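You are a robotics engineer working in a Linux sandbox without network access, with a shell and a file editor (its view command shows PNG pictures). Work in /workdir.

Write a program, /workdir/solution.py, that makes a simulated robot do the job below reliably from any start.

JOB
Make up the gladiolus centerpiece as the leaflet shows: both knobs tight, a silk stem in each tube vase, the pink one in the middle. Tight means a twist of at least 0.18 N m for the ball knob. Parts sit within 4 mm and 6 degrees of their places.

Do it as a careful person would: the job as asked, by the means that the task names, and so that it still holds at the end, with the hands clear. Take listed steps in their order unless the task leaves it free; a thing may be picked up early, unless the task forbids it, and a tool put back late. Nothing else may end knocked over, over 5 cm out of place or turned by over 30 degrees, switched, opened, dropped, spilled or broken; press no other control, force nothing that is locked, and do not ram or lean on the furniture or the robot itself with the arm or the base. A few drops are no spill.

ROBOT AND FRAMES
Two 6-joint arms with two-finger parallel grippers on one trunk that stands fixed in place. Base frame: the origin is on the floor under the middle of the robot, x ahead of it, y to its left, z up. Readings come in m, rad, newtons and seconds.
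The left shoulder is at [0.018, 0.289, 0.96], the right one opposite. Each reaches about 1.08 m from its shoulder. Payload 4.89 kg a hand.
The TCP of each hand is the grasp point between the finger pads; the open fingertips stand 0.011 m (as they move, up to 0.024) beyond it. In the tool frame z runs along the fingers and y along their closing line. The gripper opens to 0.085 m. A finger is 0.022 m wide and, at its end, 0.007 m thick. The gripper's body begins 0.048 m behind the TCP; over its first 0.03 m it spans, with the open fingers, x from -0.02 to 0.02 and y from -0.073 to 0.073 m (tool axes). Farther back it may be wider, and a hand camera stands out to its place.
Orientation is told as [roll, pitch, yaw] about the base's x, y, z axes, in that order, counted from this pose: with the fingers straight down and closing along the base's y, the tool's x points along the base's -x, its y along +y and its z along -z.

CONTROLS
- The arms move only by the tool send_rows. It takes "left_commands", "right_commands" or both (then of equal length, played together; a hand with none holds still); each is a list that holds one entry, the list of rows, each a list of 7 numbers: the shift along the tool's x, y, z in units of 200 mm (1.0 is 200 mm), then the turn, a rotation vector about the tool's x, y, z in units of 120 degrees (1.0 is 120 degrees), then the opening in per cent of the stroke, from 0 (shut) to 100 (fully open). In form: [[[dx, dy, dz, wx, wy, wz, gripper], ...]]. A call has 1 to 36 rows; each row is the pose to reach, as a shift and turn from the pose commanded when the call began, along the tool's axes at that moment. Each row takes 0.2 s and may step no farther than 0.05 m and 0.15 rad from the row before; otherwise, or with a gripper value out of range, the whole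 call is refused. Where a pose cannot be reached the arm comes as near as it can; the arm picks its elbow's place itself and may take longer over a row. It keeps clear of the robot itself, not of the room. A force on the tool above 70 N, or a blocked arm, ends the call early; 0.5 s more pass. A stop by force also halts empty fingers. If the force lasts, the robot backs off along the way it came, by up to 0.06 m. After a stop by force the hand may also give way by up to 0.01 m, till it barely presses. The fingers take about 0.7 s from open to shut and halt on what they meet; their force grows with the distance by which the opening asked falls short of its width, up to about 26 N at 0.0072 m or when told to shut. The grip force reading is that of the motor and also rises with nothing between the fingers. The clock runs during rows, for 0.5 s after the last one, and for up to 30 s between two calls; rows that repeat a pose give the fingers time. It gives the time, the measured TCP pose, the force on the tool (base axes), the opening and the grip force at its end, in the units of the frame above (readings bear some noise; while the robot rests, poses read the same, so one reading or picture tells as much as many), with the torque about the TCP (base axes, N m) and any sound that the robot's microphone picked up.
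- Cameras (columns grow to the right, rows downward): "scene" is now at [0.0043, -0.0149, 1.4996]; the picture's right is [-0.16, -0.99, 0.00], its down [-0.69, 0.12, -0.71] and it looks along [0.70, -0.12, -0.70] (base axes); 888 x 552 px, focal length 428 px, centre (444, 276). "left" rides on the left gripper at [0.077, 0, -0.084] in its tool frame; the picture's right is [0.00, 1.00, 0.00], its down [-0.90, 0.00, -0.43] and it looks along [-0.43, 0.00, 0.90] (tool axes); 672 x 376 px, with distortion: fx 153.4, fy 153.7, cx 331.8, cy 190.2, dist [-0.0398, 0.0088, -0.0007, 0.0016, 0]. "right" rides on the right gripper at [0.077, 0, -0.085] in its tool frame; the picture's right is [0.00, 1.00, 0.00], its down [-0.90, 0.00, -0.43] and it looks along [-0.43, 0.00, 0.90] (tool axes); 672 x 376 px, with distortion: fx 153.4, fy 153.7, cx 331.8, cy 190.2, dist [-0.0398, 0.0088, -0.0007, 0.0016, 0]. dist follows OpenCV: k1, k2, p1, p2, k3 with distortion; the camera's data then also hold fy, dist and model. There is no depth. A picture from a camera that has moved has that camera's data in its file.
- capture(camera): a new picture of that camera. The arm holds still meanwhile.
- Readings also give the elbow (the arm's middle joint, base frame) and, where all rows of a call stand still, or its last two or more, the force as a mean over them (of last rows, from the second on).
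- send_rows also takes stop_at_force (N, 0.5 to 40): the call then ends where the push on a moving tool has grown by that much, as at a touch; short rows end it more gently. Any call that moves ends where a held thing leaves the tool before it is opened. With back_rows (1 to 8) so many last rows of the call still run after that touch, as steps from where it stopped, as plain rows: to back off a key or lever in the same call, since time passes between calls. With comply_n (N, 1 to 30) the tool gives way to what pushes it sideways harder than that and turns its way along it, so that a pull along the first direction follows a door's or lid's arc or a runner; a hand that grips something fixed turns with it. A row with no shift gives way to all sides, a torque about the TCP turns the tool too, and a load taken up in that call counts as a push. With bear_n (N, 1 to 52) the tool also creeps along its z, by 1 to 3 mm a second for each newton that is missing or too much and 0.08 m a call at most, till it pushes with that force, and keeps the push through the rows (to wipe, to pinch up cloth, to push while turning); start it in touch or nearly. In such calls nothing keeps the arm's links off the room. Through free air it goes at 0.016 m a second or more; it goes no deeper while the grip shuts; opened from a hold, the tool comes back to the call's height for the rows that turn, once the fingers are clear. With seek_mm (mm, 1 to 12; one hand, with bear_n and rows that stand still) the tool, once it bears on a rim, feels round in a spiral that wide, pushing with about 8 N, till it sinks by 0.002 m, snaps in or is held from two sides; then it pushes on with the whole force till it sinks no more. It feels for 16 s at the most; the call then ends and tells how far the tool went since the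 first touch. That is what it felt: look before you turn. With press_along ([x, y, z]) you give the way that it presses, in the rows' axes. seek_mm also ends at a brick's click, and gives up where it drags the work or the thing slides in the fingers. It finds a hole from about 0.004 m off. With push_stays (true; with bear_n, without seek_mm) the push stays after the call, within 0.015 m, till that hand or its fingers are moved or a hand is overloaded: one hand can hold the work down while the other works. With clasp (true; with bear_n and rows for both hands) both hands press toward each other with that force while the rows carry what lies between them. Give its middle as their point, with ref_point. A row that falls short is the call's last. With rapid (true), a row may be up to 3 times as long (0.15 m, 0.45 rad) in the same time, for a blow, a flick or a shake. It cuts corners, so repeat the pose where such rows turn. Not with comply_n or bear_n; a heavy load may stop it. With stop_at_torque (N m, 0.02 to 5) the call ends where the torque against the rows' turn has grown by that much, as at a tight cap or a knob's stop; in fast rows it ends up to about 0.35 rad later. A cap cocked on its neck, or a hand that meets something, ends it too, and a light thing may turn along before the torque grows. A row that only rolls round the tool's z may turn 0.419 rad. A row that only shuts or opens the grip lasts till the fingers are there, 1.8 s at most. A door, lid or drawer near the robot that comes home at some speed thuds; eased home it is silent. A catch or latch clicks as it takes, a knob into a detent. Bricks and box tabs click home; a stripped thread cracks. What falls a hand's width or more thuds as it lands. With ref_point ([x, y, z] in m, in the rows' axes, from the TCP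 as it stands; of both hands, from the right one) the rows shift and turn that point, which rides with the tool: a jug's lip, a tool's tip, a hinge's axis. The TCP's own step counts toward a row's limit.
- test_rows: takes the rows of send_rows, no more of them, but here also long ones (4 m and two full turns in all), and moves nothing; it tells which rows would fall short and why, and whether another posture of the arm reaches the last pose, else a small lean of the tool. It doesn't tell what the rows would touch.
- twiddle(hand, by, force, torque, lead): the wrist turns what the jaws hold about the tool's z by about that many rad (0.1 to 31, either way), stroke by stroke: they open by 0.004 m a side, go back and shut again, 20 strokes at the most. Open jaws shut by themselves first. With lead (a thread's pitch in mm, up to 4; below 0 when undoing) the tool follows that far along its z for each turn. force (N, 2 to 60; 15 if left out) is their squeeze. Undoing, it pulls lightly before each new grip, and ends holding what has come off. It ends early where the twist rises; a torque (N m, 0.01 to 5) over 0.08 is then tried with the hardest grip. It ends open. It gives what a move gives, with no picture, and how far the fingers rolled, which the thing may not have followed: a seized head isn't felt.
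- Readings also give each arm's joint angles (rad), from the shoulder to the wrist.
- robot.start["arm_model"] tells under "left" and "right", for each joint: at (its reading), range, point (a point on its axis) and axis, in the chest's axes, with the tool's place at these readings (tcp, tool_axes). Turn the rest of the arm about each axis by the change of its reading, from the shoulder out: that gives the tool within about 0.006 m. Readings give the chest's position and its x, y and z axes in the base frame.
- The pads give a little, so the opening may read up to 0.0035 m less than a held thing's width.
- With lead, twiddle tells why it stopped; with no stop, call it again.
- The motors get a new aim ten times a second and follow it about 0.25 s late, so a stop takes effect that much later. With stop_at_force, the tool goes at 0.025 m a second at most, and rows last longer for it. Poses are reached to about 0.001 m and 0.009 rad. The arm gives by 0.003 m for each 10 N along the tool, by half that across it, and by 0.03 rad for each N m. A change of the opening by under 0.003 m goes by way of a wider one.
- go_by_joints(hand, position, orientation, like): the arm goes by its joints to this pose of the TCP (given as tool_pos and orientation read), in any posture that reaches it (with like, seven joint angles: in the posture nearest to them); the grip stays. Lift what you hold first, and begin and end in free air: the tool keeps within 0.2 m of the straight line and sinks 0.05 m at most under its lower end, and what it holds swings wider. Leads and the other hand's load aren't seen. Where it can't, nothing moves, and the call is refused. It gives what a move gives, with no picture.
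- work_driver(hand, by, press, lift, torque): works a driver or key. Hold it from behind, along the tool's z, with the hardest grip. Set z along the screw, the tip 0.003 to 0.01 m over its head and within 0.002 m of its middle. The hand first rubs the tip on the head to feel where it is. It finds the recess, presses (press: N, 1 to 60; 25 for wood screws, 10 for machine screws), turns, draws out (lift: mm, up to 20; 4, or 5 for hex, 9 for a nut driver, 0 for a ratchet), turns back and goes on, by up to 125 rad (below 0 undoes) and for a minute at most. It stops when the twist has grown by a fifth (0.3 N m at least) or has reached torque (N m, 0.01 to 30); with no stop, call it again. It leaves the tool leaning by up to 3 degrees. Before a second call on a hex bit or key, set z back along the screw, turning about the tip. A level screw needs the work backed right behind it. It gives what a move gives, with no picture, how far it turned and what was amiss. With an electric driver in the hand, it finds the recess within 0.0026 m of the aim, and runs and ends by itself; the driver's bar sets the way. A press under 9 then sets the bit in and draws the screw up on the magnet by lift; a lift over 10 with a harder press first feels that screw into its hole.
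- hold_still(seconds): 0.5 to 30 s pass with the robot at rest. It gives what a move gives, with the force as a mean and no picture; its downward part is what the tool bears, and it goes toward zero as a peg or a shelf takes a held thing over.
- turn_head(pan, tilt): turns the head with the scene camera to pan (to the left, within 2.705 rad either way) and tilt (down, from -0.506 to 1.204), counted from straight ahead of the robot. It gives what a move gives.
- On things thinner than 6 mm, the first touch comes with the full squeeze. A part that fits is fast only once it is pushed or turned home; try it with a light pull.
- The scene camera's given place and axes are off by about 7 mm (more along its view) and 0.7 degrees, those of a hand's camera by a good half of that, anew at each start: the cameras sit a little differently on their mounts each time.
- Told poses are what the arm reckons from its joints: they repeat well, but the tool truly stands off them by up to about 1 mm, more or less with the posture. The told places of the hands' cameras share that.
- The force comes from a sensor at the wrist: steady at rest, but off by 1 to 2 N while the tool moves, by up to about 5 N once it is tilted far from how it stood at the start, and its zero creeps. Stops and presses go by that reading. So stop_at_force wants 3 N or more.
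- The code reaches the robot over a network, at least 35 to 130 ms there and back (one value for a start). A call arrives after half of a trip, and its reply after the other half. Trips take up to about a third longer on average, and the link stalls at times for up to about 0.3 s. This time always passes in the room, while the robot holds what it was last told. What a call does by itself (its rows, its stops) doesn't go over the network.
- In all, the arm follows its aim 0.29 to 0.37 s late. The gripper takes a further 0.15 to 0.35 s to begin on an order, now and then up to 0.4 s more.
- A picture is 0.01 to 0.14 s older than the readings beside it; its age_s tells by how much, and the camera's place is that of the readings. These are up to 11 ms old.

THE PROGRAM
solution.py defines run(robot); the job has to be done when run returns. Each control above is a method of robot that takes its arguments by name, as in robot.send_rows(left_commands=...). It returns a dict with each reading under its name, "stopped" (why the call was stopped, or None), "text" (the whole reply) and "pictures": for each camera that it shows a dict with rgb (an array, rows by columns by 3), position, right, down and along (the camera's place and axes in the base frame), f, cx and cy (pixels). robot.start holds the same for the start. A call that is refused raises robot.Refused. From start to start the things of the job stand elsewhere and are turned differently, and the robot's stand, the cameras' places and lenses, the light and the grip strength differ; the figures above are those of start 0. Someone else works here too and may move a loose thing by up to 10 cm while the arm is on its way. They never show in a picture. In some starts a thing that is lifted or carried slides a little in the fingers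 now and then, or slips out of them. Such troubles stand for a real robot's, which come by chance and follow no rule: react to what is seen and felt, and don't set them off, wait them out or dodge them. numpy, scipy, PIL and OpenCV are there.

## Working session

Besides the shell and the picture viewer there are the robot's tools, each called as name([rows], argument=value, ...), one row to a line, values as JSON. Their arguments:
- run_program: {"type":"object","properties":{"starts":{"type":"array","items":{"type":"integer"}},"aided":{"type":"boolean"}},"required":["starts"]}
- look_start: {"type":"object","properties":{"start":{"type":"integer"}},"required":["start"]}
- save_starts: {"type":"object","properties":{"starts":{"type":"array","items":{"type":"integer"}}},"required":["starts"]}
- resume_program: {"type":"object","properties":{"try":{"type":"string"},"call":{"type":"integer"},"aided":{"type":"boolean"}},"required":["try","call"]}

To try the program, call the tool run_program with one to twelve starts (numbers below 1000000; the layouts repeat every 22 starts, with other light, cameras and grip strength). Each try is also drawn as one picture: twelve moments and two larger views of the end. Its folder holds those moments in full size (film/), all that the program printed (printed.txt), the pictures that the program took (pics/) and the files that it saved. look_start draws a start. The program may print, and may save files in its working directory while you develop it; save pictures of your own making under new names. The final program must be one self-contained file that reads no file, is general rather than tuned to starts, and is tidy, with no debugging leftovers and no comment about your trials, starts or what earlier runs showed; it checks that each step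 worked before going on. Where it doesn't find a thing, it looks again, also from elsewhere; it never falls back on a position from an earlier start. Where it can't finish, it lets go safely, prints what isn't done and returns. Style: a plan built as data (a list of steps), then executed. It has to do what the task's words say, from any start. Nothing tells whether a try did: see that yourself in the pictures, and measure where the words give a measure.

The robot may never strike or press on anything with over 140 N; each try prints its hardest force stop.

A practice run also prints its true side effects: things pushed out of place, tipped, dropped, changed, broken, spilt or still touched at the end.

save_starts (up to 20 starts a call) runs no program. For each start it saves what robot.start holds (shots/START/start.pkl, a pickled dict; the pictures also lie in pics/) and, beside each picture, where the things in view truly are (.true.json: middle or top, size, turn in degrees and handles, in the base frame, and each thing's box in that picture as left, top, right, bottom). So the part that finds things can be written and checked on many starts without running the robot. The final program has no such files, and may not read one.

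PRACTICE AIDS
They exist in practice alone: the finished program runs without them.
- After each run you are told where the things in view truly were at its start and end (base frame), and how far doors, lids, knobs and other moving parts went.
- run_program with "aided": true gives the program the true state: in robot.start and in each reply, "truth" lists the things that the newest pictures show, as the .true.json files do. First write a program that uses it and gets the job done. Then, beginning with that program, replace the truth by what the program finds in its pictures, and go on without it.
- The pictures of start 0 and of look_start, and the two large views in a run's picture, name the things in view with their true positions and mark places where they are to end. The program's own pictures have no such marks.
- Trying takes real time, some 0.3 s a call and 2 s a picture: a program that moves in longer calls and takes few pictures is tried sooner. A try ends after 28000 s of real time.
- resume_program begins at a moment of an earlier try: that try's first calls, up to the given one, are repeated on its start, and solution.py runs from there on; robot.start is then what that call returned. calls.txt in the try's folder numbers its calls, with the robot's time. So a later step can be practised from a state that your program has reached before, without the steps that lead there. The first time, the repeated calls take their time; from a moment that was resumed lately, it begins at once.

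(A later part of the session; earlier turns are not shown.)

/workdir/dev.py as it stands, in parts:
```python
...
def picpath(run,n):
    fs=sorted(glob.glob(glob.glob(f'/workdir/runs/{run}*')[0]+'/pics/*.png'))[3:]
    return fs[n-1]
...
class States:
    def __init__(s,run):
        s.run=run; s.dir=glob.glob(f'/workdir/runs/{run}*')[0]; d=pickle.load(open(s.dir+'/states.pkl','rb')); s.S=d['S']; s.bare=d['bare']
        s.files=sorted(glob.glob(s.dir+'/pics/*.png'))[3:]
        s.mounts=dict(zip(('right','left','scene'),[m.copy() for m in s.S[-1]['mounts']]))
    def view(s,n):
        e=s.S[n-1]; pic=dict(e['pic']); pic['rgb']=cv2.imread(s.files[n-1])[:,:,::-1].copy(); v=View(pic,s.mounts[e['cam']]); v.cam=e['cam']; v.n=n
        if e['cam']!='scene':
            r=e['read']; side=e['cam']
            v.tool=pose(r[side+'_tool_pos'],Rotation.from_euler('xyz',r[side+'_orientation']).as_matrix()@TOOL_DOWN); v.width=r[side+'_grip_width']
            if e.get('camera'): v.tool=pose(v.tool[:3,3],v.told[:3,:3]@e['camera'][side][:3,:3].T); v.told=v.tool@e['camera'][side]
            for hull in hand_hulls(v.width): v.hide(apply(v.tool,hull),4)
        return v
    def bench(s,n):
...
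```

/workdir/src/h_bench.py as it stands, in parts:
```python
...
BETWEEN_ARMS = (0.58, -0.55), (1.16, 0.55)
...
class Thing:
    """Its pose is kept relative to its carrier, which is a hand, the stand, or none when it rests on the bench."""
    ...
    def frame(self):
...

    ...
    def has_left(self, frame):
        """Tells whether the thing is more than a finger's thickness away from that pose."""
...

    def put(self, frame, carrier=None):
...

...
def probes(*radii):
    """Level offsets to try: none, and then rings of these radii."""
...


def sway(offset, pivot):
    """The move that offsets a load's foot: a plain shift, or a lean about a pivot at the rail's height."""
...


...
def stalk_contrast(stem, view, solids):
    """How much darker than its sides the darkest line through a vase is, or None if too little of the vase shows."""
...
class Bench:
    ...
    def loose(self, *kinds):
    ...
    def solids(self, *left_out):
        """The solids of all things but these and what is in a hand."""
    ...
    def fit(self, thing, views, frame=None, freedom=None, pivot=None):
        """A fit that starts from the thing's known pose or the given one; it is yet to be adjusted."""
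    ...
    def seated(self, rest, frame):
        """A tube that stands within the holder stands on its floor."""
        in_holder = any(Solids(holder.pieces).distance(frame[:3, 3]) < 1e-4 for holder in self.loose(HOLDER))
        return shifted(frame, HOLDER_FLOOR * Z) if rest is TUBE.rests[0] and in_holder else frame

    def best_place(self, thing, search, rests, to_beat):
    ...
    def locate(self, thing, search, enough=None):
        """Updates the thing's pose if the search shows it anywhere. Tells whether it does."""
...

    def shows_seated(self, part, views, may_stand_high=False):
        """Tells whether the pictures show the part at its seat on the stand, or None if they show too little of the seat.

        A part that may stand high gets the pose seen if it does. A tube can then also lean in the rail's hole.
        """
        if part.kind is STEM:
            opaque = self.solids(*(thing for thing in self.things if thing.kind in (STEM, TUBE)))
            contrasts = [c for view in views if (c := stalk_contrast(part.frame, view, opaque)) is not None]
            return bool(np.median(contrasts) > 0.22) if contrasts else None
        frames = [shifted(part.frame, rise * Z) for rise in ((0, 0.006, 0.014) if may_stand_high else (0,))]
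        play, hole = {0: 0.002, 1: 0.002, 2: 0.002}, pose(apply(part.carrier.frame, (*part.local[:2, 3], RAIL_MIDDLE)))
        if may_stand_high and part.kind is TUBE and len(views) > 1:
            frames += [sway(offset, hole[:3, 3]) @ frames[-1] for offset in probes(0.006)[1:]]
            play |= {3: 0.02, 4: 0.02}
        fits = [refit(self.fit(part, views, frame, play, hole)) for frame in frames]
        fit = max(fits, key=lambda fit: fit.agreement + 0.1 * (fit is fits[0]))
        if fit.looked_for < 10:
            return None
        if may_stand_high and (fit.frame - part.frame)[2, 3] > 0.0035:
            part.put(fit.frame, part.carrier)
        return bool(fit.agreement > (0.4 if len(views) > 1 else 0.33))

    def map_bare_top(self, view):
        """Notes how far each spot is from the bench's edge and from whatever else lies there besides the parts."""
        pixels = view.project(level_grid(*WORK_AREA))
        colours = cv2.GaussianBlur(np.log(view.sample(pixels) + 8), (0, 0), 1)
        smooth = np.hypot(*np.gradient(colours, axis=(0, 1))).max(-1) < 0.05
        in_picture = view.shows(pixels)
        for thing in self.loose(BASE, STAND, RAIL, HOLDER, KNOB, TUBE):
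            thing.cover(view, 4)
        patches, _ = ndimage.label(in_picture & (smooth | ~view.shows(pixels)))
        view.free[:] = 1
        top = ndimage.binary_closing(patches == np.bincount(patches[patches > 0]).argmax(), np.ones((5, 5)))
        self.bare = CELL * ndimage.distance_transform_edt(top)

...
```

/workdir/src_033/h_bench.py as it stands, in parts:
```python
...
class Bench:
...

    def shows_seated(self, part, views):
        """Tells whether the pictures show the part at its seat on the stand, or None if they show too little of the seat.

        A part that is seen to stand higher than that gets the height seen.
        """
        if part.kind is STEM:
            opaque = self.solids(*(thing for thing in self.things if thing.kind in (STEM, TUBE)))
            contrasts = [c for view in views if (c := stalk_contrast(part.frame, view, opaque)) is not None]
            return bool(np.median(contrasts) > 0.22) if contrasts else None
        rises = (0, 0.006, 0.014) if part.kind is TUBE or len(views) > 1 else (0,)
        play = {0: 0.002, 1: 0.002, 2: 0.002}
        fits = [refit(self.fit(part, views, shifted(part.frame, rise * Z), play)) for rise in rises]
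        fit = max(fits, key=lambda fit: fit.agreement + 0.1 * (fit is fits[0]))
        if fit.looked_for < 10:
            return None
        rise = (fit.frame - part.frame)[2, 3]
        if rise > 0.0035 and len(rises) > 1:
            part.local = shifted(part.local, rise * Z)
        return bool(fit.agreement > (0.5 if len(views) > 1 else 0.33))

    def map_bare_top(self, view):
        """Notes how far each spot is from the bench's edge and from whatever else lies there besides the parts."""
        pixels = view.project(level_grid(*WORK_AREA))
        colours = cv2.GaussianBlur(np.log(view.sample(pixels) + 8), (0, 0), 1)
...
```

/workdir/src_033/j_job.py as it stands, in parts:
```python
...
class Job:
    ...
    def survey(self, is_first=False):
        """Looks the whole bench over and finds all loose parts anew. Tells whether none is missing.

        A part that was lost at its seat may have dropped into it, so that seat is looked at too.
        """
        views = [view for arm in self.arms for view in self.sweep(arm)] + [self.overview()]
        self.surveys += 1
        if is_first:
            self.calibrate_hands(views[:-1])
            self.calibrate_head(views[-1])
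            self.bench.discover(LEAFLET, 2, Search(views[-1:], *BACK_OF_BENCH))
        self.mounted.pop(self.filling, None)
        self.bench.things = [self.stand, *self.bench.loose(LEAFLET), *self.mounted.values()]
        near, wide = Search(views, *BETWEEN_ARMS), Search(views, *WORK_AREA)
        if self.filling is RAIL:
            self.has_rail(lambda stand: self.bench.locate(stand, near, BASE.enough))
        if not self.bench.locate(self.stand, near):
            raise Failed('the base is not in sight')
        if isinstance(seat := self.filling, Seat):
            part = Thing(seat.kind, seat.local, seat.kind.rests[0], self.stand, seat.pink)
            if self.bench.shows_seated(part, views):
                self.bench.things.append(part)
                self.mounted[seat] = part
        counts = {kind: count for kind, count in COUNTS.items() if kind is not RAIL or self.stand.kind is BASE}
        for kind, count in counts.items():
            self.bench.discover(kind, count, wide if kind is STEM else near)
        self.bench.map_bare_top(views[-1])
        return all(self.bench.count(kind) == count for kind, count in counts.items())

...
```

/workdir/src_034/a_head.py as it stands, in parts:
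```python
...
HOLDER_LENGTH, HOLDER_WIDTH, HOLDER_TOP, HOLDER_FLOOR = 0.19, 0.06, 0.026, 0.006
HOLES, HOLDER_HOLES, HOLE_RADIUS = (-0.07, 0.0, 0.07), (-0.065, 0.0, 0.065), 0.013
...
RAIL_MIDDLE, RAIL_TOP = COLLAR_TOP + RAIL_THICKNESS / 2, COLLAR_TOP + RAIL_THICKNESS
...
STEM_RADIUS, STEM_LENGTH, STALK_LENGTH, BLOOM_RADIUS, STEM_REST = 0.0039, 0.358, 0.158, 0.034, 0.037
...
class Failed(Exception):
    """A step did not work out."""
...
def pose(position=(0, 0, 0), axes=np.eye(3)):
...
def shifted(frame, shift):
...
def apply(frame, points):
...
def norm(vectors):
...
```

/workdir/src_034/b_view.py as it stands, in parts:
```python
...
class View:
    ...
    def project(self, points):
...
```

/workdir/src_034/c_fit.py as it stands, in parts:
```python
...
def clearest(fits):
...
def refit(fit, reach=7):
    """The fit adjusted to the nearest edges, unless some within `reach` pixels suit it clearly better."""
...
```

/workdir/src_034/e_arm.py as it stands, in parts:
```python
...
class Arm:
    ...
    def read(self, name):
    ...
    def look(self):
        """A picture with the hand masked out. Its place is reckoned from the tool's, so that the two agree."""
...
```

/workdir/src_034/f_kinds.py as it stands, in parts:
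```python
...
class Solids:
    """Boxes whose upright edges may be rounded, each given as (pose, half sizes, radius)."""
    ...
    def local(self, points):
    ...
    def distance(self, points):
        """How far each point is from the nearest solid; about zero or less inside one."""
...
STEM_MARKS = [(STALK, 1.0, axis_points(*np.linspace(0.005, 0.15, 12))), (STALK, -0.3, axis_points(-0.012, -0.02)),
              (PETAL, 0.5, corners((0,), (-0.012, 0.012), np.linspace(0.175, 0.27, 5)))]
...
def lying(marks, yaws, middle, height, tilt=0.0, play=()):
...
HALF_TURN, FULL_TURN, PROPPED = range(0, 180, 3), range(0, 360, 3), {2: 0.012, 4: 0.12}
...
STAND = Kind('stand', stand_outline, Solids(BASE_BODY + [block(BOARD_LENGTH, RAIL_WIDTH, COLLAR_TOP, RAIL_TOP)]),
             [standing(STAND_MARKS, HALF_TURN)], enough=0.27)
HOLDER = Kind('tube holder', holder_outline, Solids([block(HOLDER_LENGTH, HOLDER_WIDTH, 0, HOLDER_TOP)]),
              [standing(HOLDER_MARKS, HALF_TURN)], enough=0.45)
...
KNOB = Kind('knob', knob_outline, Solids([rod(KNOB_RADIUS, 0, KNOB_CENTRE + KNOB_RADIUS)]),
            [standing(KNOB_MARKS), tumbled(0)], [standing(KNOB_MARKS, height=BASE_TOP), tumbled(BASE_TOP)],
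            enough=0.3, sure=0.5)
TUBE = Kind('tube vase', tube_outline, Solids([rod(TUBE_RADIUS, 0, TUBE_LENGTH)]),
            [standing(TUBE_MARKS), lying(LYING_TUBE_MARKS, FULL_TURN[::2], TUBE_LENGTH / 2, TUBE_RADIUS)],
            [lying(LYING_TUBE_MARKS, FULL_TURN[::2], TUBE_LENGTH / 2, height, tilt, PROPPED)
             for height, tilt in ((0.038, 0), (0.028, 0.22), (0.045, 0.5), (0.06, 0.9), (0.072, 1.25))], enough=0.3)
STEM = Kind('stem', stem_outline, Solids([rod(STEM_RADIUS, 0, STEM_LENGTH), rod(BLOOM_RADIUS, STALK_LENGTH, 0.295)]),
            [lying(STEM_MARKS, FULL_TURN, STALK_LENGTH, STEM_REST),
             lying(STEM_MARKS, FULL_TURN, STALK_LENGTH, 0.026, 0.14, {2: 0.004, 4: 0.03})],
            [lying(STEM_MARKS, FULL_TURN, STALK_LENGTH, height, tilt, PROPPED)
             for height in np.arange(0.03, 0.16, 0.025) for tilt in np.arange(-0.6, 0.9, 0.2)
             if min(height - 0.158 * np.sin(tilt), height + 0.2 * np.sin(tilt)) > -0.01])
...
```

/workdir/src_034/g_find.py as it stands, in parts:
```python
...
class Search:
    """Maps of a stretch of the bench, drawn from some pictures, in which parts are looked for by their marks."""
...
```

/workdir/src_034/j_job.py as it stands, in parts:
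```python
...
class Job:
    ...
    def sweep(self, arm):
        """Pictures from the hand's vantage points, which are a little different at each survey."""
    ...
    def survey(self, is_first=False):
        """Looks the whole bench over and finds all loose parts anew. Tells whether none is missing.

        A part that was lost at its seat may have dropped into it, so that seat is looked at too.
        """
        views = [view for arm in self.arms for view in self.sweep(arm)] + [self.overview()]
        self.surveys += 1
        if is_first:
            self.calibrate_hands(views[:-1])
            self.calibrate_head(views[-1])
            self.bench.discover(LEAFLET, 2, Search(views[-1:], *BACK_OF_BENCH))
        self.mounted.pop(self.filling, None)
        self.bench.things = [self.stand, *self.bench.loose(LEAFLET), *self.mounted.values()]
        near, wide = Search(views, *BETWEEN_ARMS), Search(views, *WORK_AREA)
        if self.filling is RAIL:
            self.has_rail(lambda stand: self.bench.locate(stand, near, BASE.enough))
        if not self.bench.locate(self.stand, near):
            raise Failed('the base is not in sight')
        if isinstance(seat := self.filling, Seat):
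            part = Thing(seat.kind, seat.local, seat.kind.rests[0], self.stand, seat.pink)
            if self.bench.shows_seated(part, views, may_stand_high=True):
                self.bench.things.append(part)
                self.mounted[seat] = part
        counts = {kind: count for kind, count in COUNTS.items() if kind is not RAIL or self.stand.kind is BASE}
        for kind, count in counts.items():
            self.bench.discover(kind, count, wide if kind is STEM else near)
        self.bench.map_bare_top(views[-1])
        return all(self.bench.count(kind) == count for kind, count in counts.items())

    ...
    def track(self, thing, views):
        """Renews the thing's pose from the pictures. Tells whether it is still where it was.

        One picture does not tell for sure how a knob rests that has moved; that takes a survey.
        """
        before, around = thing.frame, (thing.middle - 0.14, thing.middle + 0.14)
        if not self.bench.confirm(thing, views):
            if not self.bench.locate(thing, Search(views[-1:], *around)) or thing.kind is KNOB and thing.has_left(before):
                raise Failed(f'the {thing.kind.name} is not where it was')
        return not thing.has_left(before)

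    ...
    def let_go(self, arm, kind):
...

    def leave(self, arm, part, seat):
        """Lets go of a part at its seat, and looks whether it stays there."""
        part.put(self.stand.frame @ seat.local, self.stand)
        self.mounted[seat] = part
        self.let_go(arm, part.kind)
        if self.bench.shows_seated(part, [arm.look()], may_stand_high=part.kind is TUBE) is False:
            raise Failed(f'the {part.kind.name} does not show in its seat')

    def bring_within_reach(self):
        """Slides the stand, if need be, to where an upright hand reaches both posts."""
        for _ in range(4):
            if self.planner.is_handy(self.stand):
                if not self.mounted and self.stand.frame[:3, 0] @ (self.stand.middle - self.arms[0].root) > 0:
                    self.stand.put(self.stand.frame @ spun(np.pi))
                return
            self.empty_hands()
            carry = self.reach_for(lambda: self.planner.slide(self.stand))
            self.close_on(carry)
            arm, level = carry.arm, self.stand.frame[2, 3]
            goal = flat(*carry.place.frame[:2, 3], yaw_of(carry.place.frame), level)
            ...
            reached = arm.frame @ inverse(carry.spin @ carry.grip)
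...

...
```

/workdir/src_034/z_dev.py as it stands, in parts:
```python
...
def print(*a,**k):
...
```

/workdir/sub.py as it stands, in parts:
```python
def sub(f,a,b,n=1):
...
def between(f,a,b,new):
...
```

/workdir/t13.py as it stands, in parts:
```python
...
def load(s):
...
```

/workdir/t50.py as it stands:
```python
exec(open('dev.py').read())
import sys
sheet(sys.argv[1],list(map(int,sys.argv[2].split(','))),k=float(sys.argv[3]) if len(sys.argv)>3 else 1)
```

View /workdir/v/sheet.png

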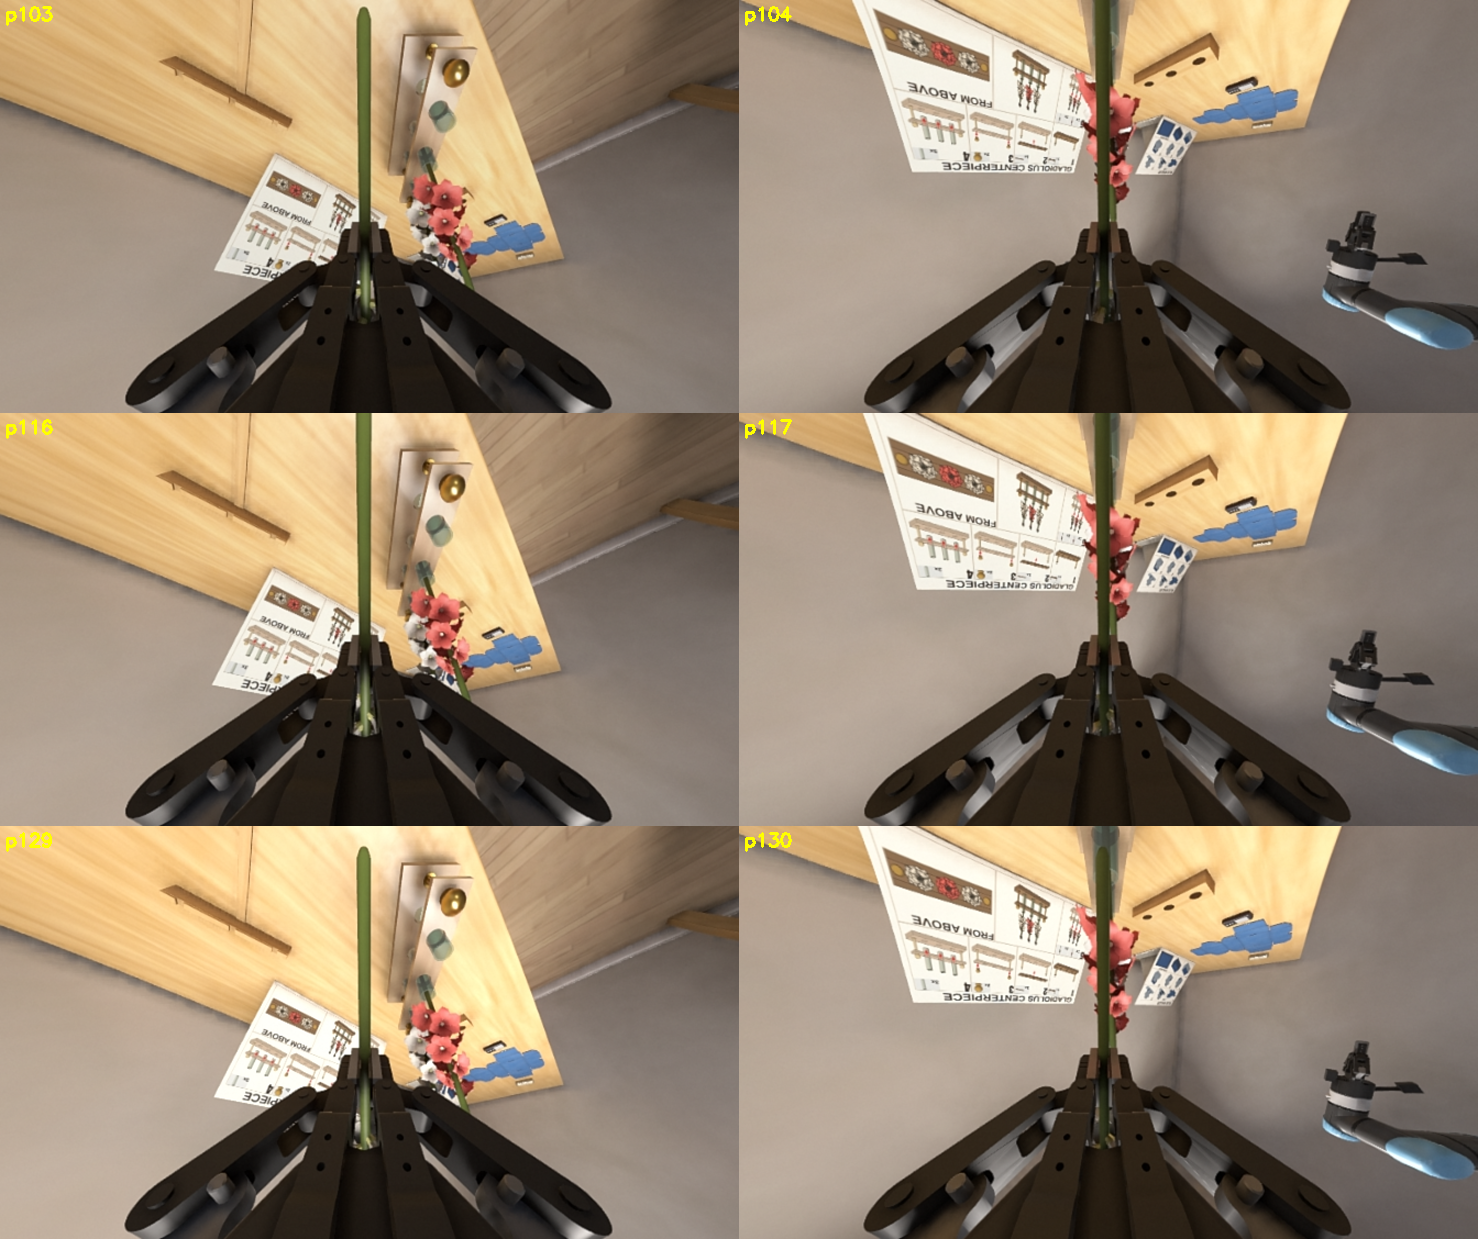

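```bash
cd /workdir && cat > t70.py <<'E'
exec(open('dev.py').read())
import sys
S=States(sys.argv[1]); ims=[]
for n in map(int,sys.argv[2].split(',')):
    v=S.view(n); B=S.bench(n); st=[t for t in B.things if t.kind is STAND][0]
    c=v.project(apply(st.frame,(0,0,.2))); h=int(sys.argv[3]); x0,y0=int(max(0,c[0]-h)),int(max(0,c[1]-h))
    im=cv2.imread(S.files[n-1])[y0:y0+2*h,x0:x0+2*h]; k=600/(2*h)
    im=cv2.resize(im,None,fx=k,fy=k,interpolation=cv2.INTER_CUBIC); o=np.zeros((600,600,3),np.uint8); o[:im.shape[0],:im.shape[1]]=im[:600,:600]
    for x in HOLES:
        for z in np.arange(.02,.38,.02):
            q=(v.project(apply(st.frame,(x,0,z)))+.5-(x0,y0))*k; cv2.circle(o,tuple(q.astype(int)),1,(255,0,0),-1)
    cv2.putText(o,'p%d %s'%(n,v.cam),(5,20),0,.6,(0,255,255),2); ims.append(o)
cv2.imwrite('v/a.png',np.hstack(ims))
E
python t70.py 034_start45 111,124,172 110; ls runs/034_start45/film; cat runs/034_start45/printed.txt | tail -30
```

```text
00_0s.png
01_55s.png
02_107s.png
03_183s.png
04_279s.png
05_461s.png
06_830s.png
07_1113s.png
08_1381s.png
09_1607s.png
10_1760s.png
11_1944s.png
set the rail on the posts: the rail has slipped out of the right hand
screw a knob onto the far post: the knob has slipped out of the right hand
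put a white stem in the near vase: the stem does not go into its vase
put a white stem in the near vase: the stem does not go into its vase
put a white stem in the near vase: the stem does not go into its vase
put a white stem in the near vase: the stem does not go into its vase
put a white stem in the near vase: the stem does not go into its vase
The centerpiece is made up.
end t1944 cpu 125 calls 662 pics 172
```

View /workdir/v/a.png

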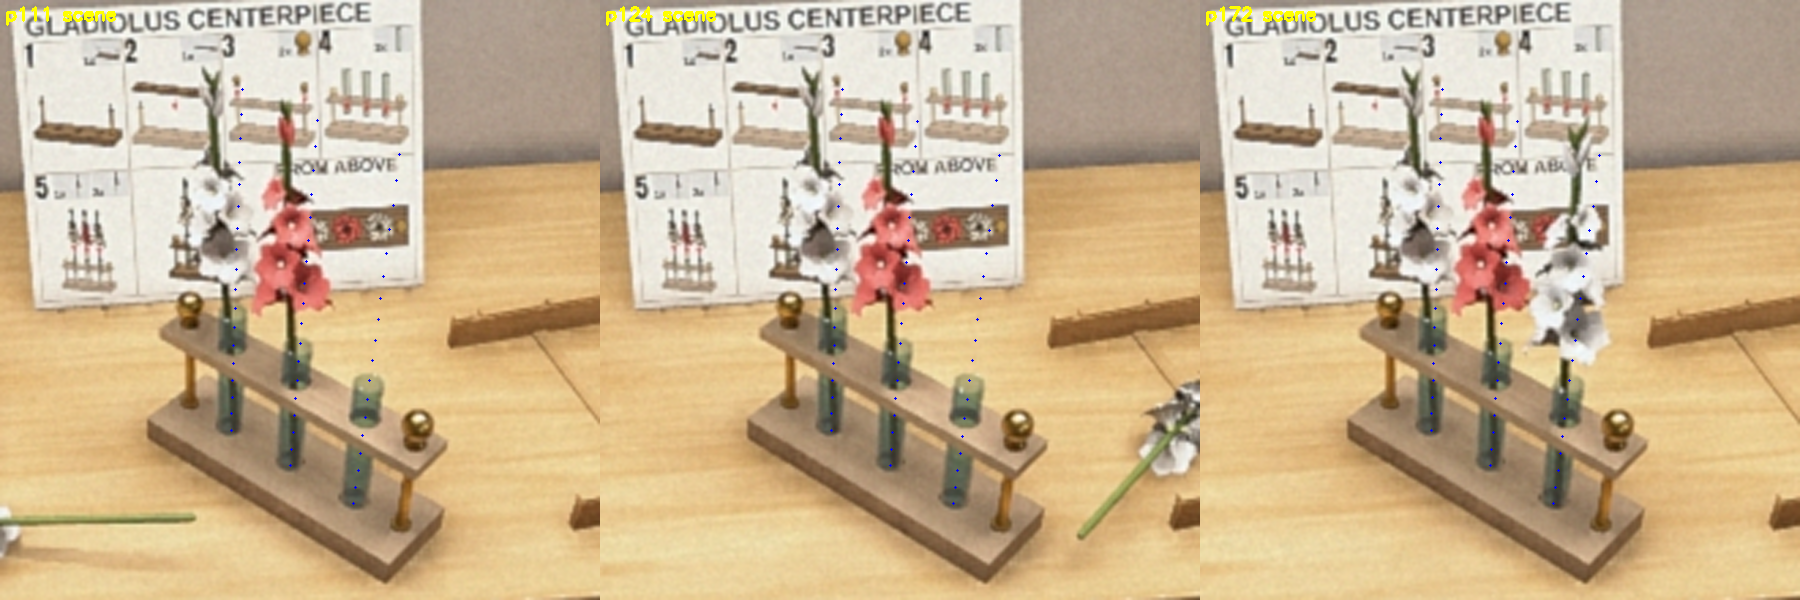

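```bash
cd /workdir
cat > t71.py <<'E'
import pickle,glob
for f in sorted(glob.glob('runs/031*/drop.pkl')):
    n0,n1,T=pickle.load(open(f,'rb'))
    T=T['things'] if isinstance(T,dict) else T
    for t in T:
        if any(w in t['name'] for w in('stem','glad')): print(f[5:16],{k:t[k] for k in t if k in('name','centre','tilt','yaw','size')})
E
python t71.py; grep -h "best stem" runs/03[1-4]*/log.txt | grep -v "t0.00\|t-0.00\|None"
cat > t72.py <<'E'
exec(open('dev.py').read())
import sys,re
# tube height discrimination with a sweep
for d in sorted(glob.glob('runs/03[34]_*')):
    S=States(d[5:]+'/../'+d[5:]) if 0 else States.__new__(States)
    S.dir=d; dd=pickle.load(open(d+'/states.pkl','rb')); S.S=dd['S']; S.bare=dd['bare']; S.files=sorted(glob.glob(d+'/pics/*.png'))[3:]; S.mounts=dict(zip(('right','left','scene'),[m.copy() for m in S.S[-1]['mounts']]))
    sc=[i+1 for i,e in enumerate(S.S) if e['cam']=='scene']
    for n in sc[1:-1]:
        if n+1>len(S.S): continue
        B=S.bench(n+1); tubes=[t for t in B.things if t.kind is TUBE and t.where=='stand']
        if not tubes or any(t.kind is STEM and t.where=='stand' for t in B.things): continue
        st=[t for t in B.things if t.kind is STAND][0]
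        for t in B.things:
            if t.where=='stand': t.put(t.frame,st)
        ns=[]; m=n-1
        while S.S[m-1]['read'][S.S[m-1]['cam']+'_grip_width']<.002 and len(ns)<8: ns.append(m); m-=1
        V=[S.view(m) for m in ns[::-1]]
        for side in('right','left'):
            W=[v for v in V if v.cam==side]
            for t in tubes:
                out=[]
                for off in(0,.006):
                    true=t.frame; p=Thing(TUBE,pose(),TUBE.rests[0]); p.put(shifted(true,-off*Z),st); B.things.remove(t); B.things.append(p); was=p.frame
                    hole=pose(apply(st.frame,(*p.local[:2,3],RAIL_MIDDLE)))
                    fs=[refit(B.fit(p,W,shifted(was,r*Z),{0:.002,1:.002,2:.002,3:.02,4:.02},hole)) for r in(0,.006,.014)]
                    out.append(' '.join('%.2f@%.0f'%(f.agreement,1000*(f.frame-was)[2,3]) for f in fs))
                    B.things.remove(p); B.things.append(t)
                print(d[5:],n,side,len(W),'x%.2f'%t.local[0,3],'n%d'%fs[0].looked_for,' | '.join(out))
E
python t72.py
```

```text
031_start13 {'name': 'silk gladiolus', 'centre': [0.801, -0.41, 0.776], 'size': [0.068, 0.064, 0.358], 'yaw': -86.0, 'tilt': 90}
031_start13 {'name': 'silk gladiolus', 'centre': [0.791, -0.155, 0.798], 'size': [0.068, 0.064, 0.358], 'yaw': -26.0, 'tilt': 107}
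031_start13 {'name': 'silk gladiolus', 'centre': [0.797, -0.335, 0.776], 'size': [0.068, 0.064, 0.358], 'yaw': -86.0, 'tilt': 90}
031_start14 {'name': 'silk gladiolus', 'centre': [0.811, -0.428, 0.776], 'size': [0.068, 0.064, 0.358], 'yaw': -90.0, 'tilt': 90}
031_start14 {'name': 'silk gladiolus', 'centre': [0.81, -0.502, 0.776], 'size': [0.068, 0.064, 0.358], 'yaw': -90.0, 'tilt': 90}
031_start14 {'name': 'silk gladiolus', 'centre': [0.811, -0.353, 0.776], 'size': [0.068, 0.064, 0.358], 'yaw': -90.0, 'tilt': 90}
031_start15 {'name': 'silk gladiolus', 'centre': [0.824, -0.5, 0.776], 'size': [0.068, 0.064, 0.358], 'yaw': -90.0, 'tilt': 90}
031_start15 {'name': 'silk gladiolus', 'centre': [0.896, -0.322, 0.769], 'size': [0.068, 0.064, 0.358], 'yaw': -132.0, 'tilt': 95}
031_start15 {'name': 'silk gladiolus', 'centre': [0.826, -0.427, 0.776], 'size': [0.068, 0.064, 0.358], 'yaw': -90.0, 'tilt': 90}
031_start16 {'name': 'silk gladiolus', 'centre': [0.861, -0.446, 0.776], 'size': [0.068, 0.064, 0.358], 'yaw': -93.0, 'tilt': 90}
031_start16 {'name': 'silk gladiolus', 'centre': [0.857, -0.521, 0.776], 'size': [0.068, 0.064, 0.358], 'yaw': -93.0, 'tilt': 90}
031_start16 {'name': 'silk gladiolus', 'centre': [1.005, -0.293, 0.772], 'size': [0.068, 0.064, 0.358], 'yaw': 110.0, 'tilt': 96}
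031_start17 {'name': 'silk gladiolus', 'centre': [0.826, -0.329, 0.776], 'size': [0.068, 0.064, 0.358], 'yaw': -84.0, 'tilt': 90}
031_start17 {'name': 'silk gladiolus', 'centre': [0.833, -0.403, 0.776], 'size': [0.068, 0.064, 0.358], 'yaw': -84.0, 'tilt': 90}
031_start17 {'name': 'silk gladiolus', 'centre': [0.863, -0.06, 0.816], 'size': [0.068, 0.064, 0.358], 'yaw': -134.0, 'tilt': 114}
031_start18 {'name': 'silk gladiolus', 'centre': [0.938, -0.259, 0.768], 'size': [0.068, 0.064, 0.358], 'yaw': -104.0, 'tilt': 95}
031_start18 {'name': 'silk gladiolus', 'centre': [0.931, -0.532, 0.776], 'size': [0.068, 0.064, 0.358], 'yaw': -72.0, 'tilt': 90}
031_start18 {'name': 'silk gladiolus', 'centre': [0.886, -0.389, 0.776], 'size': [0.068, 0.064, 0.358], 'yaw': -72.0, 'tilt': 90}
031_start19 {'name': 'silk gladiolus', 'centre': [0.91, -0.423, 0.776], 'size': [0.068, 0.064, 0.358], 'yaw': -93.0, 'tilt': 90}
031_start19 {'name': 'silk gladiolus', 'centre': [0.907, -0.498, 0.776], 'size': [0.068, 0.064, 0.358], 'yaw': -93.0, 'tilt': 90}
031_start19 {'name': 'silk gladiolus', 'centre': [0.87, -0.097, 0.771], 'size': [0.068, 0.064, 0.358], 'yaw': 49.0, 'tilt': 93}
031_start21 {'name': 'silk gladiolus', 'centre': [0.851, -0.407, 0.776], 'size': [0.068, 0.064, 0.358], 'yaw': -81.0, 'tilt': 90}
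031_start21 {'name': 'silk gladiolus', 'centre': [0.863, -0.481, 0.776], 'size': [0.068, 0.064, 0.358], 'yaw': -81.0, 'tilt': 90}
031_start21 {'name': 'silk gladiolus', 'centre': [0.863, -0.113, 0.768], 'size': [0.068, 0.064, 0.358], 'yaw': -77.0, 'tilt': 95}
   best stem 0.78 (0.6271 -0.4968 0.7770 y3.2) red 0.52
   best stem 0.76 (0.6224 -0.4241 0.7770 y4.3) red 0.06
   best stem 0.73 (0.6180 -0.3479 0.7770 y3.3) red 0.06
   best stem 0.73 (0.6310 -0.5041 0.7770 y-0.6) red 0.56
   best stem 0.68 (0.6319 -0.3556 0.7770 y-0.4) red 0.09
   best stem 0.67 (0.6317 -0.4312 0.7770 y0.5) red 0.09
   best stem 0.73 (0.6465 -0.4265 0.7770 y-0.1) red 0.02
   best stem 0.67 (0.6461 -0.5016 0.7770 y-0.1) red 0.02
   best stem 0.67 (0.6458 -0.5769 0.7770 y-0.2) red 0.37
   best stem 0.86 (0.6858 -0.3620 0.7770 y-3.3) red 0.15
   best stem 0.81 (0.6818 -0.4369 0.7770 y-3.4) red 0.14
   best stem 0.80 (0.6777 -0.5122 0.7770 y-3.0) red 0.60
   best stem 0.83 (0.6550 -0.4219 0.7770 y5.6) red 0.56
   best stem 0.82 (0.6477 -0.3474 0.7770 y5.7) red 0.07
   best stem 0.82 (0.6405 -0.2724 0.7770 y5.7) red 0.07
   best stem 0.78 (0.7377 -0.5153 0.7770 y17.3) red 0.08
   best stem 0.77 (0.7604 -0.5867 0.7770 y17.3) red 0.47
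   best stem 0.75 (0.7156 -0.4437 0.7770 y17.4) red 0.09
   best stem 0.86 (0.7349 -0.3410 0.7770 y-3.1) red 0.09
   best stem 0.82 (0.7312 -0.4161 0.7770 y-3.2) red 0.09
   best stem 0.80 (0.7273 -0.4910 0.7770 y-3.1) red 0.54
   best stem 0.82 (0.6632 -0.3637 0.7770 y9.0) red 0.06
   best stem 0.79 (0.6876 -0.5116 0.7770 y9.1) red 0.49
   best stem 0.79 (0.6754 -0.4371 0.7770 y8.6) red 0.06
   best stem 0.44 ('(0.5204 -0.5196 0.9843 b-40 t-0.55)', 31) 
   best stem 0.36 ('(0.5213 -0.5206 0.9835 b-39 t-0.54)', 31) 
   best stem 0.44 ('(0.5219 -0.5214 0.9826 b-39 t-0.54)', 31) 
   best stem 0.35 ('(0.5210 -0.5204 0.9837 b-39 t-0.55)', 31) 
   best stem 0.46 ('(0.5219 -0.5216 0.9822 b-38 t-0.54)', 31) 
   best stem 0.49 ('(0.5499 0.0714 0.9332 b-54 t-0.57)', 15) 
   best stem 0.74 ('(0.6221 -0.0756 0.7898 b75 t-0.10)', 2) 
   best stem 0.82 ('(0.7261 0.0125 0.7978 b92 t-0.14)', 2) PINK
033_start19 75 right 4 x-0.07 n227 0.57@-0 0.55@1 0.31@15 | 0.53@4 0.57@6 0.52@7
033_start19 75 right 4 x0.00 n255 0.59@-0 0.57@1 0.32@11 | 0.56@5 0.59@6 0.55@7
033_start19 75 right 4 x0.07 n251 0.56@-0 0.54@0 0.33@10 | 0.55@5 0.56@6 0.55@6
033_start19 75 left 4 x-0.07 n115 0.62@-1 0.45@7 0.44@13 | 0.59@4 0.62@5 0.45@15
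033_start19 75 left 4 x0.00 n75 0.54@2 0.55@4 0.59@13 | 0.59@3 0.54@8 0.45@14
033_start19 75 left 4 x0.07 n70 0.74@-1 0.59@5 0.49@14 | 0.47@1 0.74@5 0.57@12
033_start2 86 right 4 x-0.07 n239 0.59@0 0.57@1 0.37@16 | 0.59@5 0.59@6 0.54@7
033_start2 86 right 4 x0.00 n234 0.65@-1 0.63@-1 0.37@14 | 0.62@5 0.65@5 0.62@6
033_start2 86 left 4 x-0.07 n100 0.65@-0 0.49@6 0.42@14 | 0.57@-1 0.65@6 0.42@13
033_start2 86 left 4 x0.00 n84 0.57@-1 0.46@7 0.53@13 | 0.47@0 0.57@5 0.51@16Traceback (most recent call last):
  File "/workdir/t72.py", line 16, in <module>
    while S.S[m-1]['read'][S.S[m-1]['cam']+'_grip_width']<.002 and len(ns)<8: ns.append(m); m-=1
          ~~~~~~~~~~~~~~~~^^^^^^^^^^^^^^^^^^^^^^^^^^^^^^^
KeyError: 'scene_grip_width'
```

```bash
cd /workdir && cat > p1.py <<'E'
from sub import sub,between
sub('h_bench.py',"""        in_holder = any(Solids(holder.pieces).distance(frame[:3, 3]) < 1e-4 for holder in self.loose(HOLDER))
        return shifted(frame, HOLDER_FLOOR * Z) if rest is TUBE.rests[0] and in_holder else frame
""","""        raised = shifted(frame, HOLDER_FLOOR * Z)
        in_holder = any(Solids(holder.pieces).distance(raised[:3, 3]) < 0.001 for holder in self.loose(HOLDER))
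        return raised if rest is TUBE.rests[0] and in_holder else frame
""")
sub('f_kinds.py',"lying(STEM_MARKS, FULL_TURN, STALK_LENGTH, 0.026, 0.14, {2: 0.004, 4: 0.03})],","lying(STEM_MARKS, FULL_TURN, STALK_LENGTH, 0.033, -0.1, {2: 0.004, 4: 0.04})],")
between('h_bench.py',"    def shows_seated(","    def map_bare_top",'''    def shows_seated(self, part, views):
        """Tells whether the pictures show the part at its seat on the stand, or None if they show too little of the seat.

        Several pictures also tell if it stands too high there, or if a tube leans in the rail's hole; it then gets that pose.
        """
        if part.kind is STEM:
            opaque = self.solids(*(thing for thing in self.things if thing.kind in (STEM, TUBE)))
            contrasts = [c for view in views if (c := stalk_contrast(part.frame, view, opaque)) is not None]
            return bool(np.median(contrasts) > 0.22) if contrasts else None
        several = len(views) > 1
        frames = [shifted(part.frame, rise * Z) for rise in ((0, 0.006, 0.014) if several else (0,))]
        play, hole = {0: 0.002, 1: 0.002, 2: 0.002}, pose(apply(part.carrier.frame, (*part.local[:2, 3], RAIL_MIDDLE)))
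        if several and part.kind is TUBE:
            frames += [sway(offset, hole[:3, 3]) @ frames[-1] for offset in probes(0.006)[1:]]
            play |= {3: 0.02, 4: 0.02}
        fit = clearest(refit(self.fit(part, views, frame, play, hole)) for frame in frames)
        if fit.looked_for < 10:
            return None
        if several and (fit.frame - part.frame)[2, 3] > 0.003:
            part.put(fit.frame, part.carrier)
        return bool(fit.agreement > (0.4 if several else 0.33))

''')
sub('j_job.py',"self.bench.shows_seated(part, views, may_stand_high=True)","self.bench.shows_seated(part, views)")
sub('j_job.py',"""        One picture does not tell for sure how a knob rests that has moved; that takes a survey.
""","""        One picture does not tell for sure how a knob or a stem rests that has moved; that takes a survey.
""")
sub('j_job.py',"""            if not self.bench.locate(thing, Search(views[-1:], *around)) or thing.kind is KNOB and thing.has_left(before):
""","""            is_found = self.bench.locate(thing, Search(views[-1:], *around))
            if not is_found or thing.kind in (KNOB, STEM) and thing.has_left(before):
""")
between('j_job.py',"    def leave(","    def bring_within_reach",'''    def leave(self, arm, part, seat):
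        """Lets go of a part at its seat, and looks whether it stays there. A tube's height takes several pictures to tell."""
        part.put(self.stand.frame @ seat.local, self.stand)
        self.mounted[seat] = part
        self.let_go(arm, part.kind)
        shows = None if part.kind is TUBE else self.bench.shows_seated(part, [arm.look()])
        if shows is None:
            views = self.sweep(min(self.arms, key=lambda other: norm(other.root - self.stand.middle)))
            shows = self.bench.locate(self.stand, Search(views, *BETWEEN_ARMS)) and self.bench.shows_seated(part, views)
        if shows is False:
            raise Failed(f'the {part.kind.name} does not show in its seat')

''')
E
cat sub.py; python p1.py; sed -i "s/while S.S\[m-1\]\['read'\]\[S.S\[m-1\]\['cam'\]+'_grip_width'\]<.002/while S.S[m-1]['read'].get(S.S[m-1]['cam']+'_grip_width',1)<.002/" t72.py; python t72.py 2>&1 | grep right
```

```text
def sub(f,a,b,n=1):
    f='/workdir/src/'+f; s=open(f).read(); assert s.count(a)>=1,(f,a); assert n==0 or s.count(a)==n,(f,a,s.count(a)); open(f,'w').write(s.replace(a,b))
def between(f,a,b,new):
    f='/workdir/src/'+f; s=open(f).read(); i=s.index(a); j=s.index(b,i) if b else len(s); open(f,'w').write(s[:i]+new+s[j:])
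033_start19 75 right 4 x-0.07 n227 0.57@-0 0.55@1 0.31@15 | 0.53@4 0.57@6 0.52@7
033_start19 75 right 4 x0.00 n255 0.59@-0 0.57@1 0.32@11 | 0.56@5 0.59@6 0.55@7
033_start19 75 right 4 x0.07 n251 0.56@-0 0.54@0 0.33@10 | 0.55@5 0.56@6 0.55@6
033_start2 86 right 4 x-0.07 n239 0.59@0 0.57@1 0.37@16 | 0.59@5 0.59@6 0.54@7
033_start2 86 right 4 x0.00 n234 0.65@-1 0.63@-1 0.37@14 | 0.62@5 0.65@5 0.62@6
033_start2 95 right 4 x-0.07 n246 0.59@-0 0.56@0 0.33@12 | 0.60@5 0.59@6 0.30@15
033_start2 95 right 4 x0.00 n255 0.53@-0 0.53@-0 0.25@14 | 0.55@5 0.53@6 0.24@14
033_start2 105 right 4 x-0.07 n221 0.59@-1 0.56@1 0.33@13 | 0.56@4 0.59@5 0.40@13
033_start2 105 right 4 x0.00 n244 0.64@-0 0.59@0 0.34@11 | 0.63@5 0.64@6 0.59@6
033_start2 114 right 4 x-0.07 n257 0.62@0 0.51@3 0.40@12 | 0.61@5 0.62@6 0.39@14
033_start2 114 right 4 x0.00 n258 0.59@-0 0.58@-0 0.26@16 | 0.59@5 0.59@6 0.59@6
033_start2 123 right 4 x-0.07 n230 0.57@-1 0.54@1 0.33@13 | 0.58@4 0.57@5 0.53@7
033_start2 123 right 4 x0.00 n253 0.60@-0 0.57@0 0.28@13 | 0.58@5 0.60@6 0.36@14
033_start2 132 right 4 x-0.07 n232 0.57@-0 0.56@1 0.42@14 | 0.56@4 0.57@6 0.52@8
033_start2 132 right 4 x0.00 n251 0.61@-0 0.61@0 0.34@13 | 0.63@5 0.61@6 0.59@6
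033_start2 141 right 4 x-0.07 n252 0.57@-1 0.62@-0 0.31@12 | 0.59@5 0.57@5 0.40@12
033_start2 141 right 4 x0.00 n253 0.55@-0 0.54@-0 0.24@13 | 0.56@5 0.55@6 0.54@6
033_start2 150 right 4 x-0.07 n222 0.59@-0 0.56@1 0.35@13 | 0.56@4 0.59@6 0.38@13
033_start2 150 right 4 x0.00 n247 0.62@-0 0.64@0 0.33@12 | 0.62@5 0.62@6 0.62@7
033_start2 159 right 4 x-0.07 n247 0.58@-0 0.47@3 0.34@15 | 0.53@5 0.58@6 0.42@12
033_start2 159 right 4 x0.00 n244 0.63@-1 0.63@-0 0.30@13 | 0.63@5 0.63@5 0.59@6
033_start2 168 right 4 x-0.07 n238 0.56@-0 0.53@0 0.28@11 | 0.54@5 0.56@6 0.52@6
033_start2 168 right 4 x0.00 n255 0.53@-0 0.42@4 0.30@13 | 0.56@5 0.53@6 0.53@6
033_start2 177 right 4 x-0.07 n227 0.63@-1 0.63@-0 0.34@12 | 0.65@4 0.63@5 0.59@6
033_start2 177 right 4 x0.00 n244 0.66@-0 0.65@0 0.31@12 | 0.67@5 0.66@6 0.64@6
033_start2 186 right 4 x-0.07 n243 0.56@-0 0.50@4 0.29@13 | 0.57@5 0.56@6 0.38@14
033_start2 186 right 4 x0.00 n257 0.57@-0 0.57@-0 0.21@12 | 0.57@5 0.57@6 0.58@6
033_start2 195 right 4 x-0.07 n224 0.62@-1 0.60@0 0.37@12 | 0.60@5 0.62@5 0.40@14
033_start2 195 right 4 x0.00 n232 0.66@-0 0.65@0 0.36@12 | 0.67@6 0.66@6 0.64@6
033_start2 204 right 4 x-0.07 n236 0.60@-0 0.55@1 0.39@15 | 0.57@5 0.60@6 0.55@7
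033_start2 204 right 4 x0.00 n235 0.60@-1 0.61@-1 0.33@13 | 0.60@5 0.60@5 0.33@15
034_start44 60 right 4 x-0.07 n95 0.58@-1 0.56@6 0.68@14 | 0.55@-0 0.58@5 0.54@13
034_start44 60 right 4 x0.00 n127 0.73@-0 0.45@6 0.46@14 | 0.61@4 0.73@6 0.44@14
034_start46 60 right 4 x-0.07 n219 0.61@-0 0.42@7 0.39@13 | 0.59@5 0.61@6 0.40@14
034_start46 60 right 4 x0.00 n244 0.60@0 0.57@1 0.33@14 | 0.61@6 0.60@6 0.49@11
034_start50 68 right 4 x-0.07 n245 0.68@-0 0.67@0 0.35@12 | 0.68@5 0.68@6 0.66@6
034_start50 68 right 4 x0.00 n257 0.69@-0 0.59@1 0.38@13 | 0.69@5 0.69@6 0.64@6
034_start52 67 right 4 x-0.07 n225 0.65@-0 0.58@1 0.37@13 | 0.62@5 0.65@6 0.57@7
034_start54 62 right 4 x-0.07 n229 0.59@-1 0.55@0 0.35@11 | 0.57@4 0.59@5 0.51@7
034_start54 62 right 4 x0.00 n251 0.59@-0 0.61@0 0.28@11 | 0.61@5 0.59@6 0.60@6
034_start54 62 right 4 x0.07 n285 0.44@1 0.43@1 0.21@14 | 0.44@6 0.44@7 0.42@7
```

```bash
cd /workdir && python t72.py 2>&1 | grep "034_start44\|034_start54"; grep -h "confirm.* stand True" runs/034_start44/log.txt | tail -1; for d in runs/03[34]_*; do echo $d $(grep -h "confirm.* stand True" $d/log.txt | tail -1 | sed 's/.*(//'); done
```

```text
034_start44 60 right 4 x-0.07 n95 0.58@-1 0.56@6 0.68@14 | 0.55@-0 0.58@5 0.54@13
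034_start44 60 right 4 x0.00 n127 0.73@-0 0.45@6 0.46@14 | 0.61@4 0.73@6 0.44@14
034_start44 60 left 4 x-0.07 n80 0.72@-1 0.64@4 0.62@14 | 0.55@2 0.72@5 0.55@12
034_start44 60 left 4 x0.00 n67 0.70@-0 0.55@5 0.51@14 | 0.65@4 0.70@6 0.55@15
034_start54 62 right 4 x-0.07 n229 0.59@-1 0.55@0 0.35@11 | 0.57@4 0.59@5 0.51@7
034_start54 62 right 4 x0.00 n251 0.59@-0 0.61@0 0.28@11 | 0.61@5 0.59@6 0.60@6
034_start54 62 right 4 x0.07 n285 0.44@1 0.43@1 0.21@14 | 0.44@6 0.44@7 0.42@7
034_start54 62 left 4 x-0.07 n92 0.77@-1 0.69@5 0.49@14 | 0.62@4 0.77@5 0.66@12
034_start54 62 left 4 x0.00 n84 0.67@-1 0.64@7 0.65@13 | 0.70@4 0.67@5 0.64@14
034_start54 62 left 4 x0.07 n85 0.83@1 0.81@2 0.45@17 | 0.78@6 0.83@7 0.80@8
1144.4   confirm p89 stand True a0.72 n117 d1.8 (0.7863 -0.2875 0.7403 y173.4)
runs/033_start0 0.7915 -0.2862 0.7407 y172.5)
runs/033_start1 0.7601 -0.1704 0.7399 y-137.5)
runs/033_start14 0.7817 -0.1976 0.7417 y164.8)
runs/033_start15 0.8016 -0.2724 0.7403 y-156.9)
runs/033_start16 0.8680 -0.1549 0.7395 y-73.8)
runs/033_start19 0.8096 -0.1261 0.7399 y-87.9)
runs/033_start2 0.7783 -0.1678 0.7406 y159.2)
runs/033_start21 0.7713 -0.1946 0.7402 y169.1)
runs/033_start3 0.8061 -0.2421 0.7397 y147.9)
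runs/033_start4 0.7571 -0.0395 0.7398 y-125.2)
runs/034_start44 0.7863 -0.2875 0.7403 y173.4)
runs/034_start45 0.7555 -0.1754 0.7400 y-137.1)
runs/034_start46 0.7791 -0.1695 0.7403 y160.0)
runs/034_start47 0.8057 -0.2480 0.7398 y149.7)
runs/034_start48 0.7568 -0.0401 0.7397 y-125.4)
runs/034_start49 0.7676 -0.1194 0.7410 y156.4)
runs/034_start50 0.7861 -0.2851 0.7400 y-168.7)
runs/034_start51 0.7753 -0.2059 0.7403 y-176.8)
runs/034_start52 0.8013 -0.2461 0.7400 y150.8)
runs/034_start53 0.8191 -0.2852 0.7399 y166.3)
runs/034_start54 0.7672 -0.1316 0.7395 y156.3)
runs/034_start55 0.7804 -0.1045 0.7400 y146.8)
```

```bash
cd /workdir && python t50.py 034_start44 52,53,54,55 1.1; grep -n -B6 -A22 "slipped" runs/034_start44/log.txt | cut -c1-170
```

```text
119- 783.1  take tube vase right c1.6 p0.40 x-0.002 r0.00 (0.7952 0.1873 0.7400 y0.0) -> (0.7208 -0.2774 0.7529 y172.8) cpu 28
120- 788.2   confirm p49 tube vase True a0.86 n100 d1.0 (0.7958 0.1880 0.7400 y0.0)
121- 796.6   confirm p50 tube vase True a0.84 n117 d0.6 (0.7954 0.1884 0.7400 y0.0)
122- 801.7   gripped w0.0248 41.0 [0.6 1.  0.2] call 240
123- 804.9   in hand p51 a0.48 n75 [  1.    1.4 -30.8] [ 6. -4. -0.] JUMP
124- 807.2   !! call 243 stopped in row 8 (right hand): the held thing left the tool; the commanded pose is now the measured one [0.4518, 0.6308, 1.1471] [0.7574, 0.1481,
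125:stand a tube vase in the near hole: the tube vase has slipped out of the right hand
126-   best stand 0.48 ('(0.7891 -0.2875 0.7402 y172.6)', 0) 
127- 857.5   in place p60 tube vase False a0.18 n254 [ 0.  0. -1.] a0.20 n252 [0. 0. 6.] a0.29 n315 [ 0.  0. 14.] a0.16 n277 [ 0.  0. 14.] a0.29 n314 [ 0.  1. 14.] a0.31 
128-   best tube holder 0.82 ('(0.8595 0.0946 0.7400 y0.1)', 0) 
129-   best tube vase 0.70 ('(0.7811 0.1674 0.7400 y0.0)', 0) 
130-   best stem 0.82 ('(0.6512 -0.6319 0.7770 b7 t0.00)', 0) PINK
131-   best stem 0.77 ('(0.6416 -0.5572 0.7770 b7 t0.00)', 0) 
132-   best stem 0.76 ('(0.6325 -0.4825 0.7770 b7 t0.00)', 0) 
133- 857.5  take tube vase right c1.6 p0.40 x-0.002 r0.00 (0.7811 0.1674 0.7400 y0.0) -> (0.7197 -0.2785 0.7522 y172.6) cpu 33
134- 869.5   confirm p61 tube vase True a0.81 n101 d0.9 (0.7813 0.1683 0.7400 y0.0)
135- 878.0   confirm p62 tube vase True a0.85 n117 d0.6 (0.7815 0.1689 0.7400 y0.0)
136- 883.0   gripped w0.0248 40.9 [2.  0.9 0.5] call 272
137- 886.2   in hand p63 a0.88 n77 [ 0.9 -0.  -0.3] [-1.  4. -0.] 
138- 893.3   in hand p64 a0.88 n77 [ 1.2 -0.1 -0.6] [-2. -1. -0.] 
139- 893.3   confirm p64 stand True a0.61 n174 d0.3 (0.7891 -0.2877 0.7402 y172.6)
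140- 896.7   in hand p65 a0.75 n78 [ 1.  -0.  -0.2] [-1.  2. -0.] 
141- 896.7   confirm p65 stand True a0.69 n104 d0.2 (0.7891 -0.2877 0.7402 y172.6)
142- 906.6   lower to 0.096: False 0.0953 [2.4 0.3 0.6]
143- 906.6   in hand p66 a0.77 n53 [ 2.1  0.  -0.3] [-0. -5. -0.] 
144- 906.6   confirm p66 stand True a0.78 n96 d0.5 (0.7886 -0.2875 0.7403 y172.6)
145- 912.3   lower to 0.031: False 0.0304 [ 2.3  0.8 -0.1]
146- 915.0   lower to 0.008: True 0.0219 [ 1.8  2.  -0.7]
147- 918.2   lower to 0.008: True 0.0252 [2.6 0.8 0.6]
```

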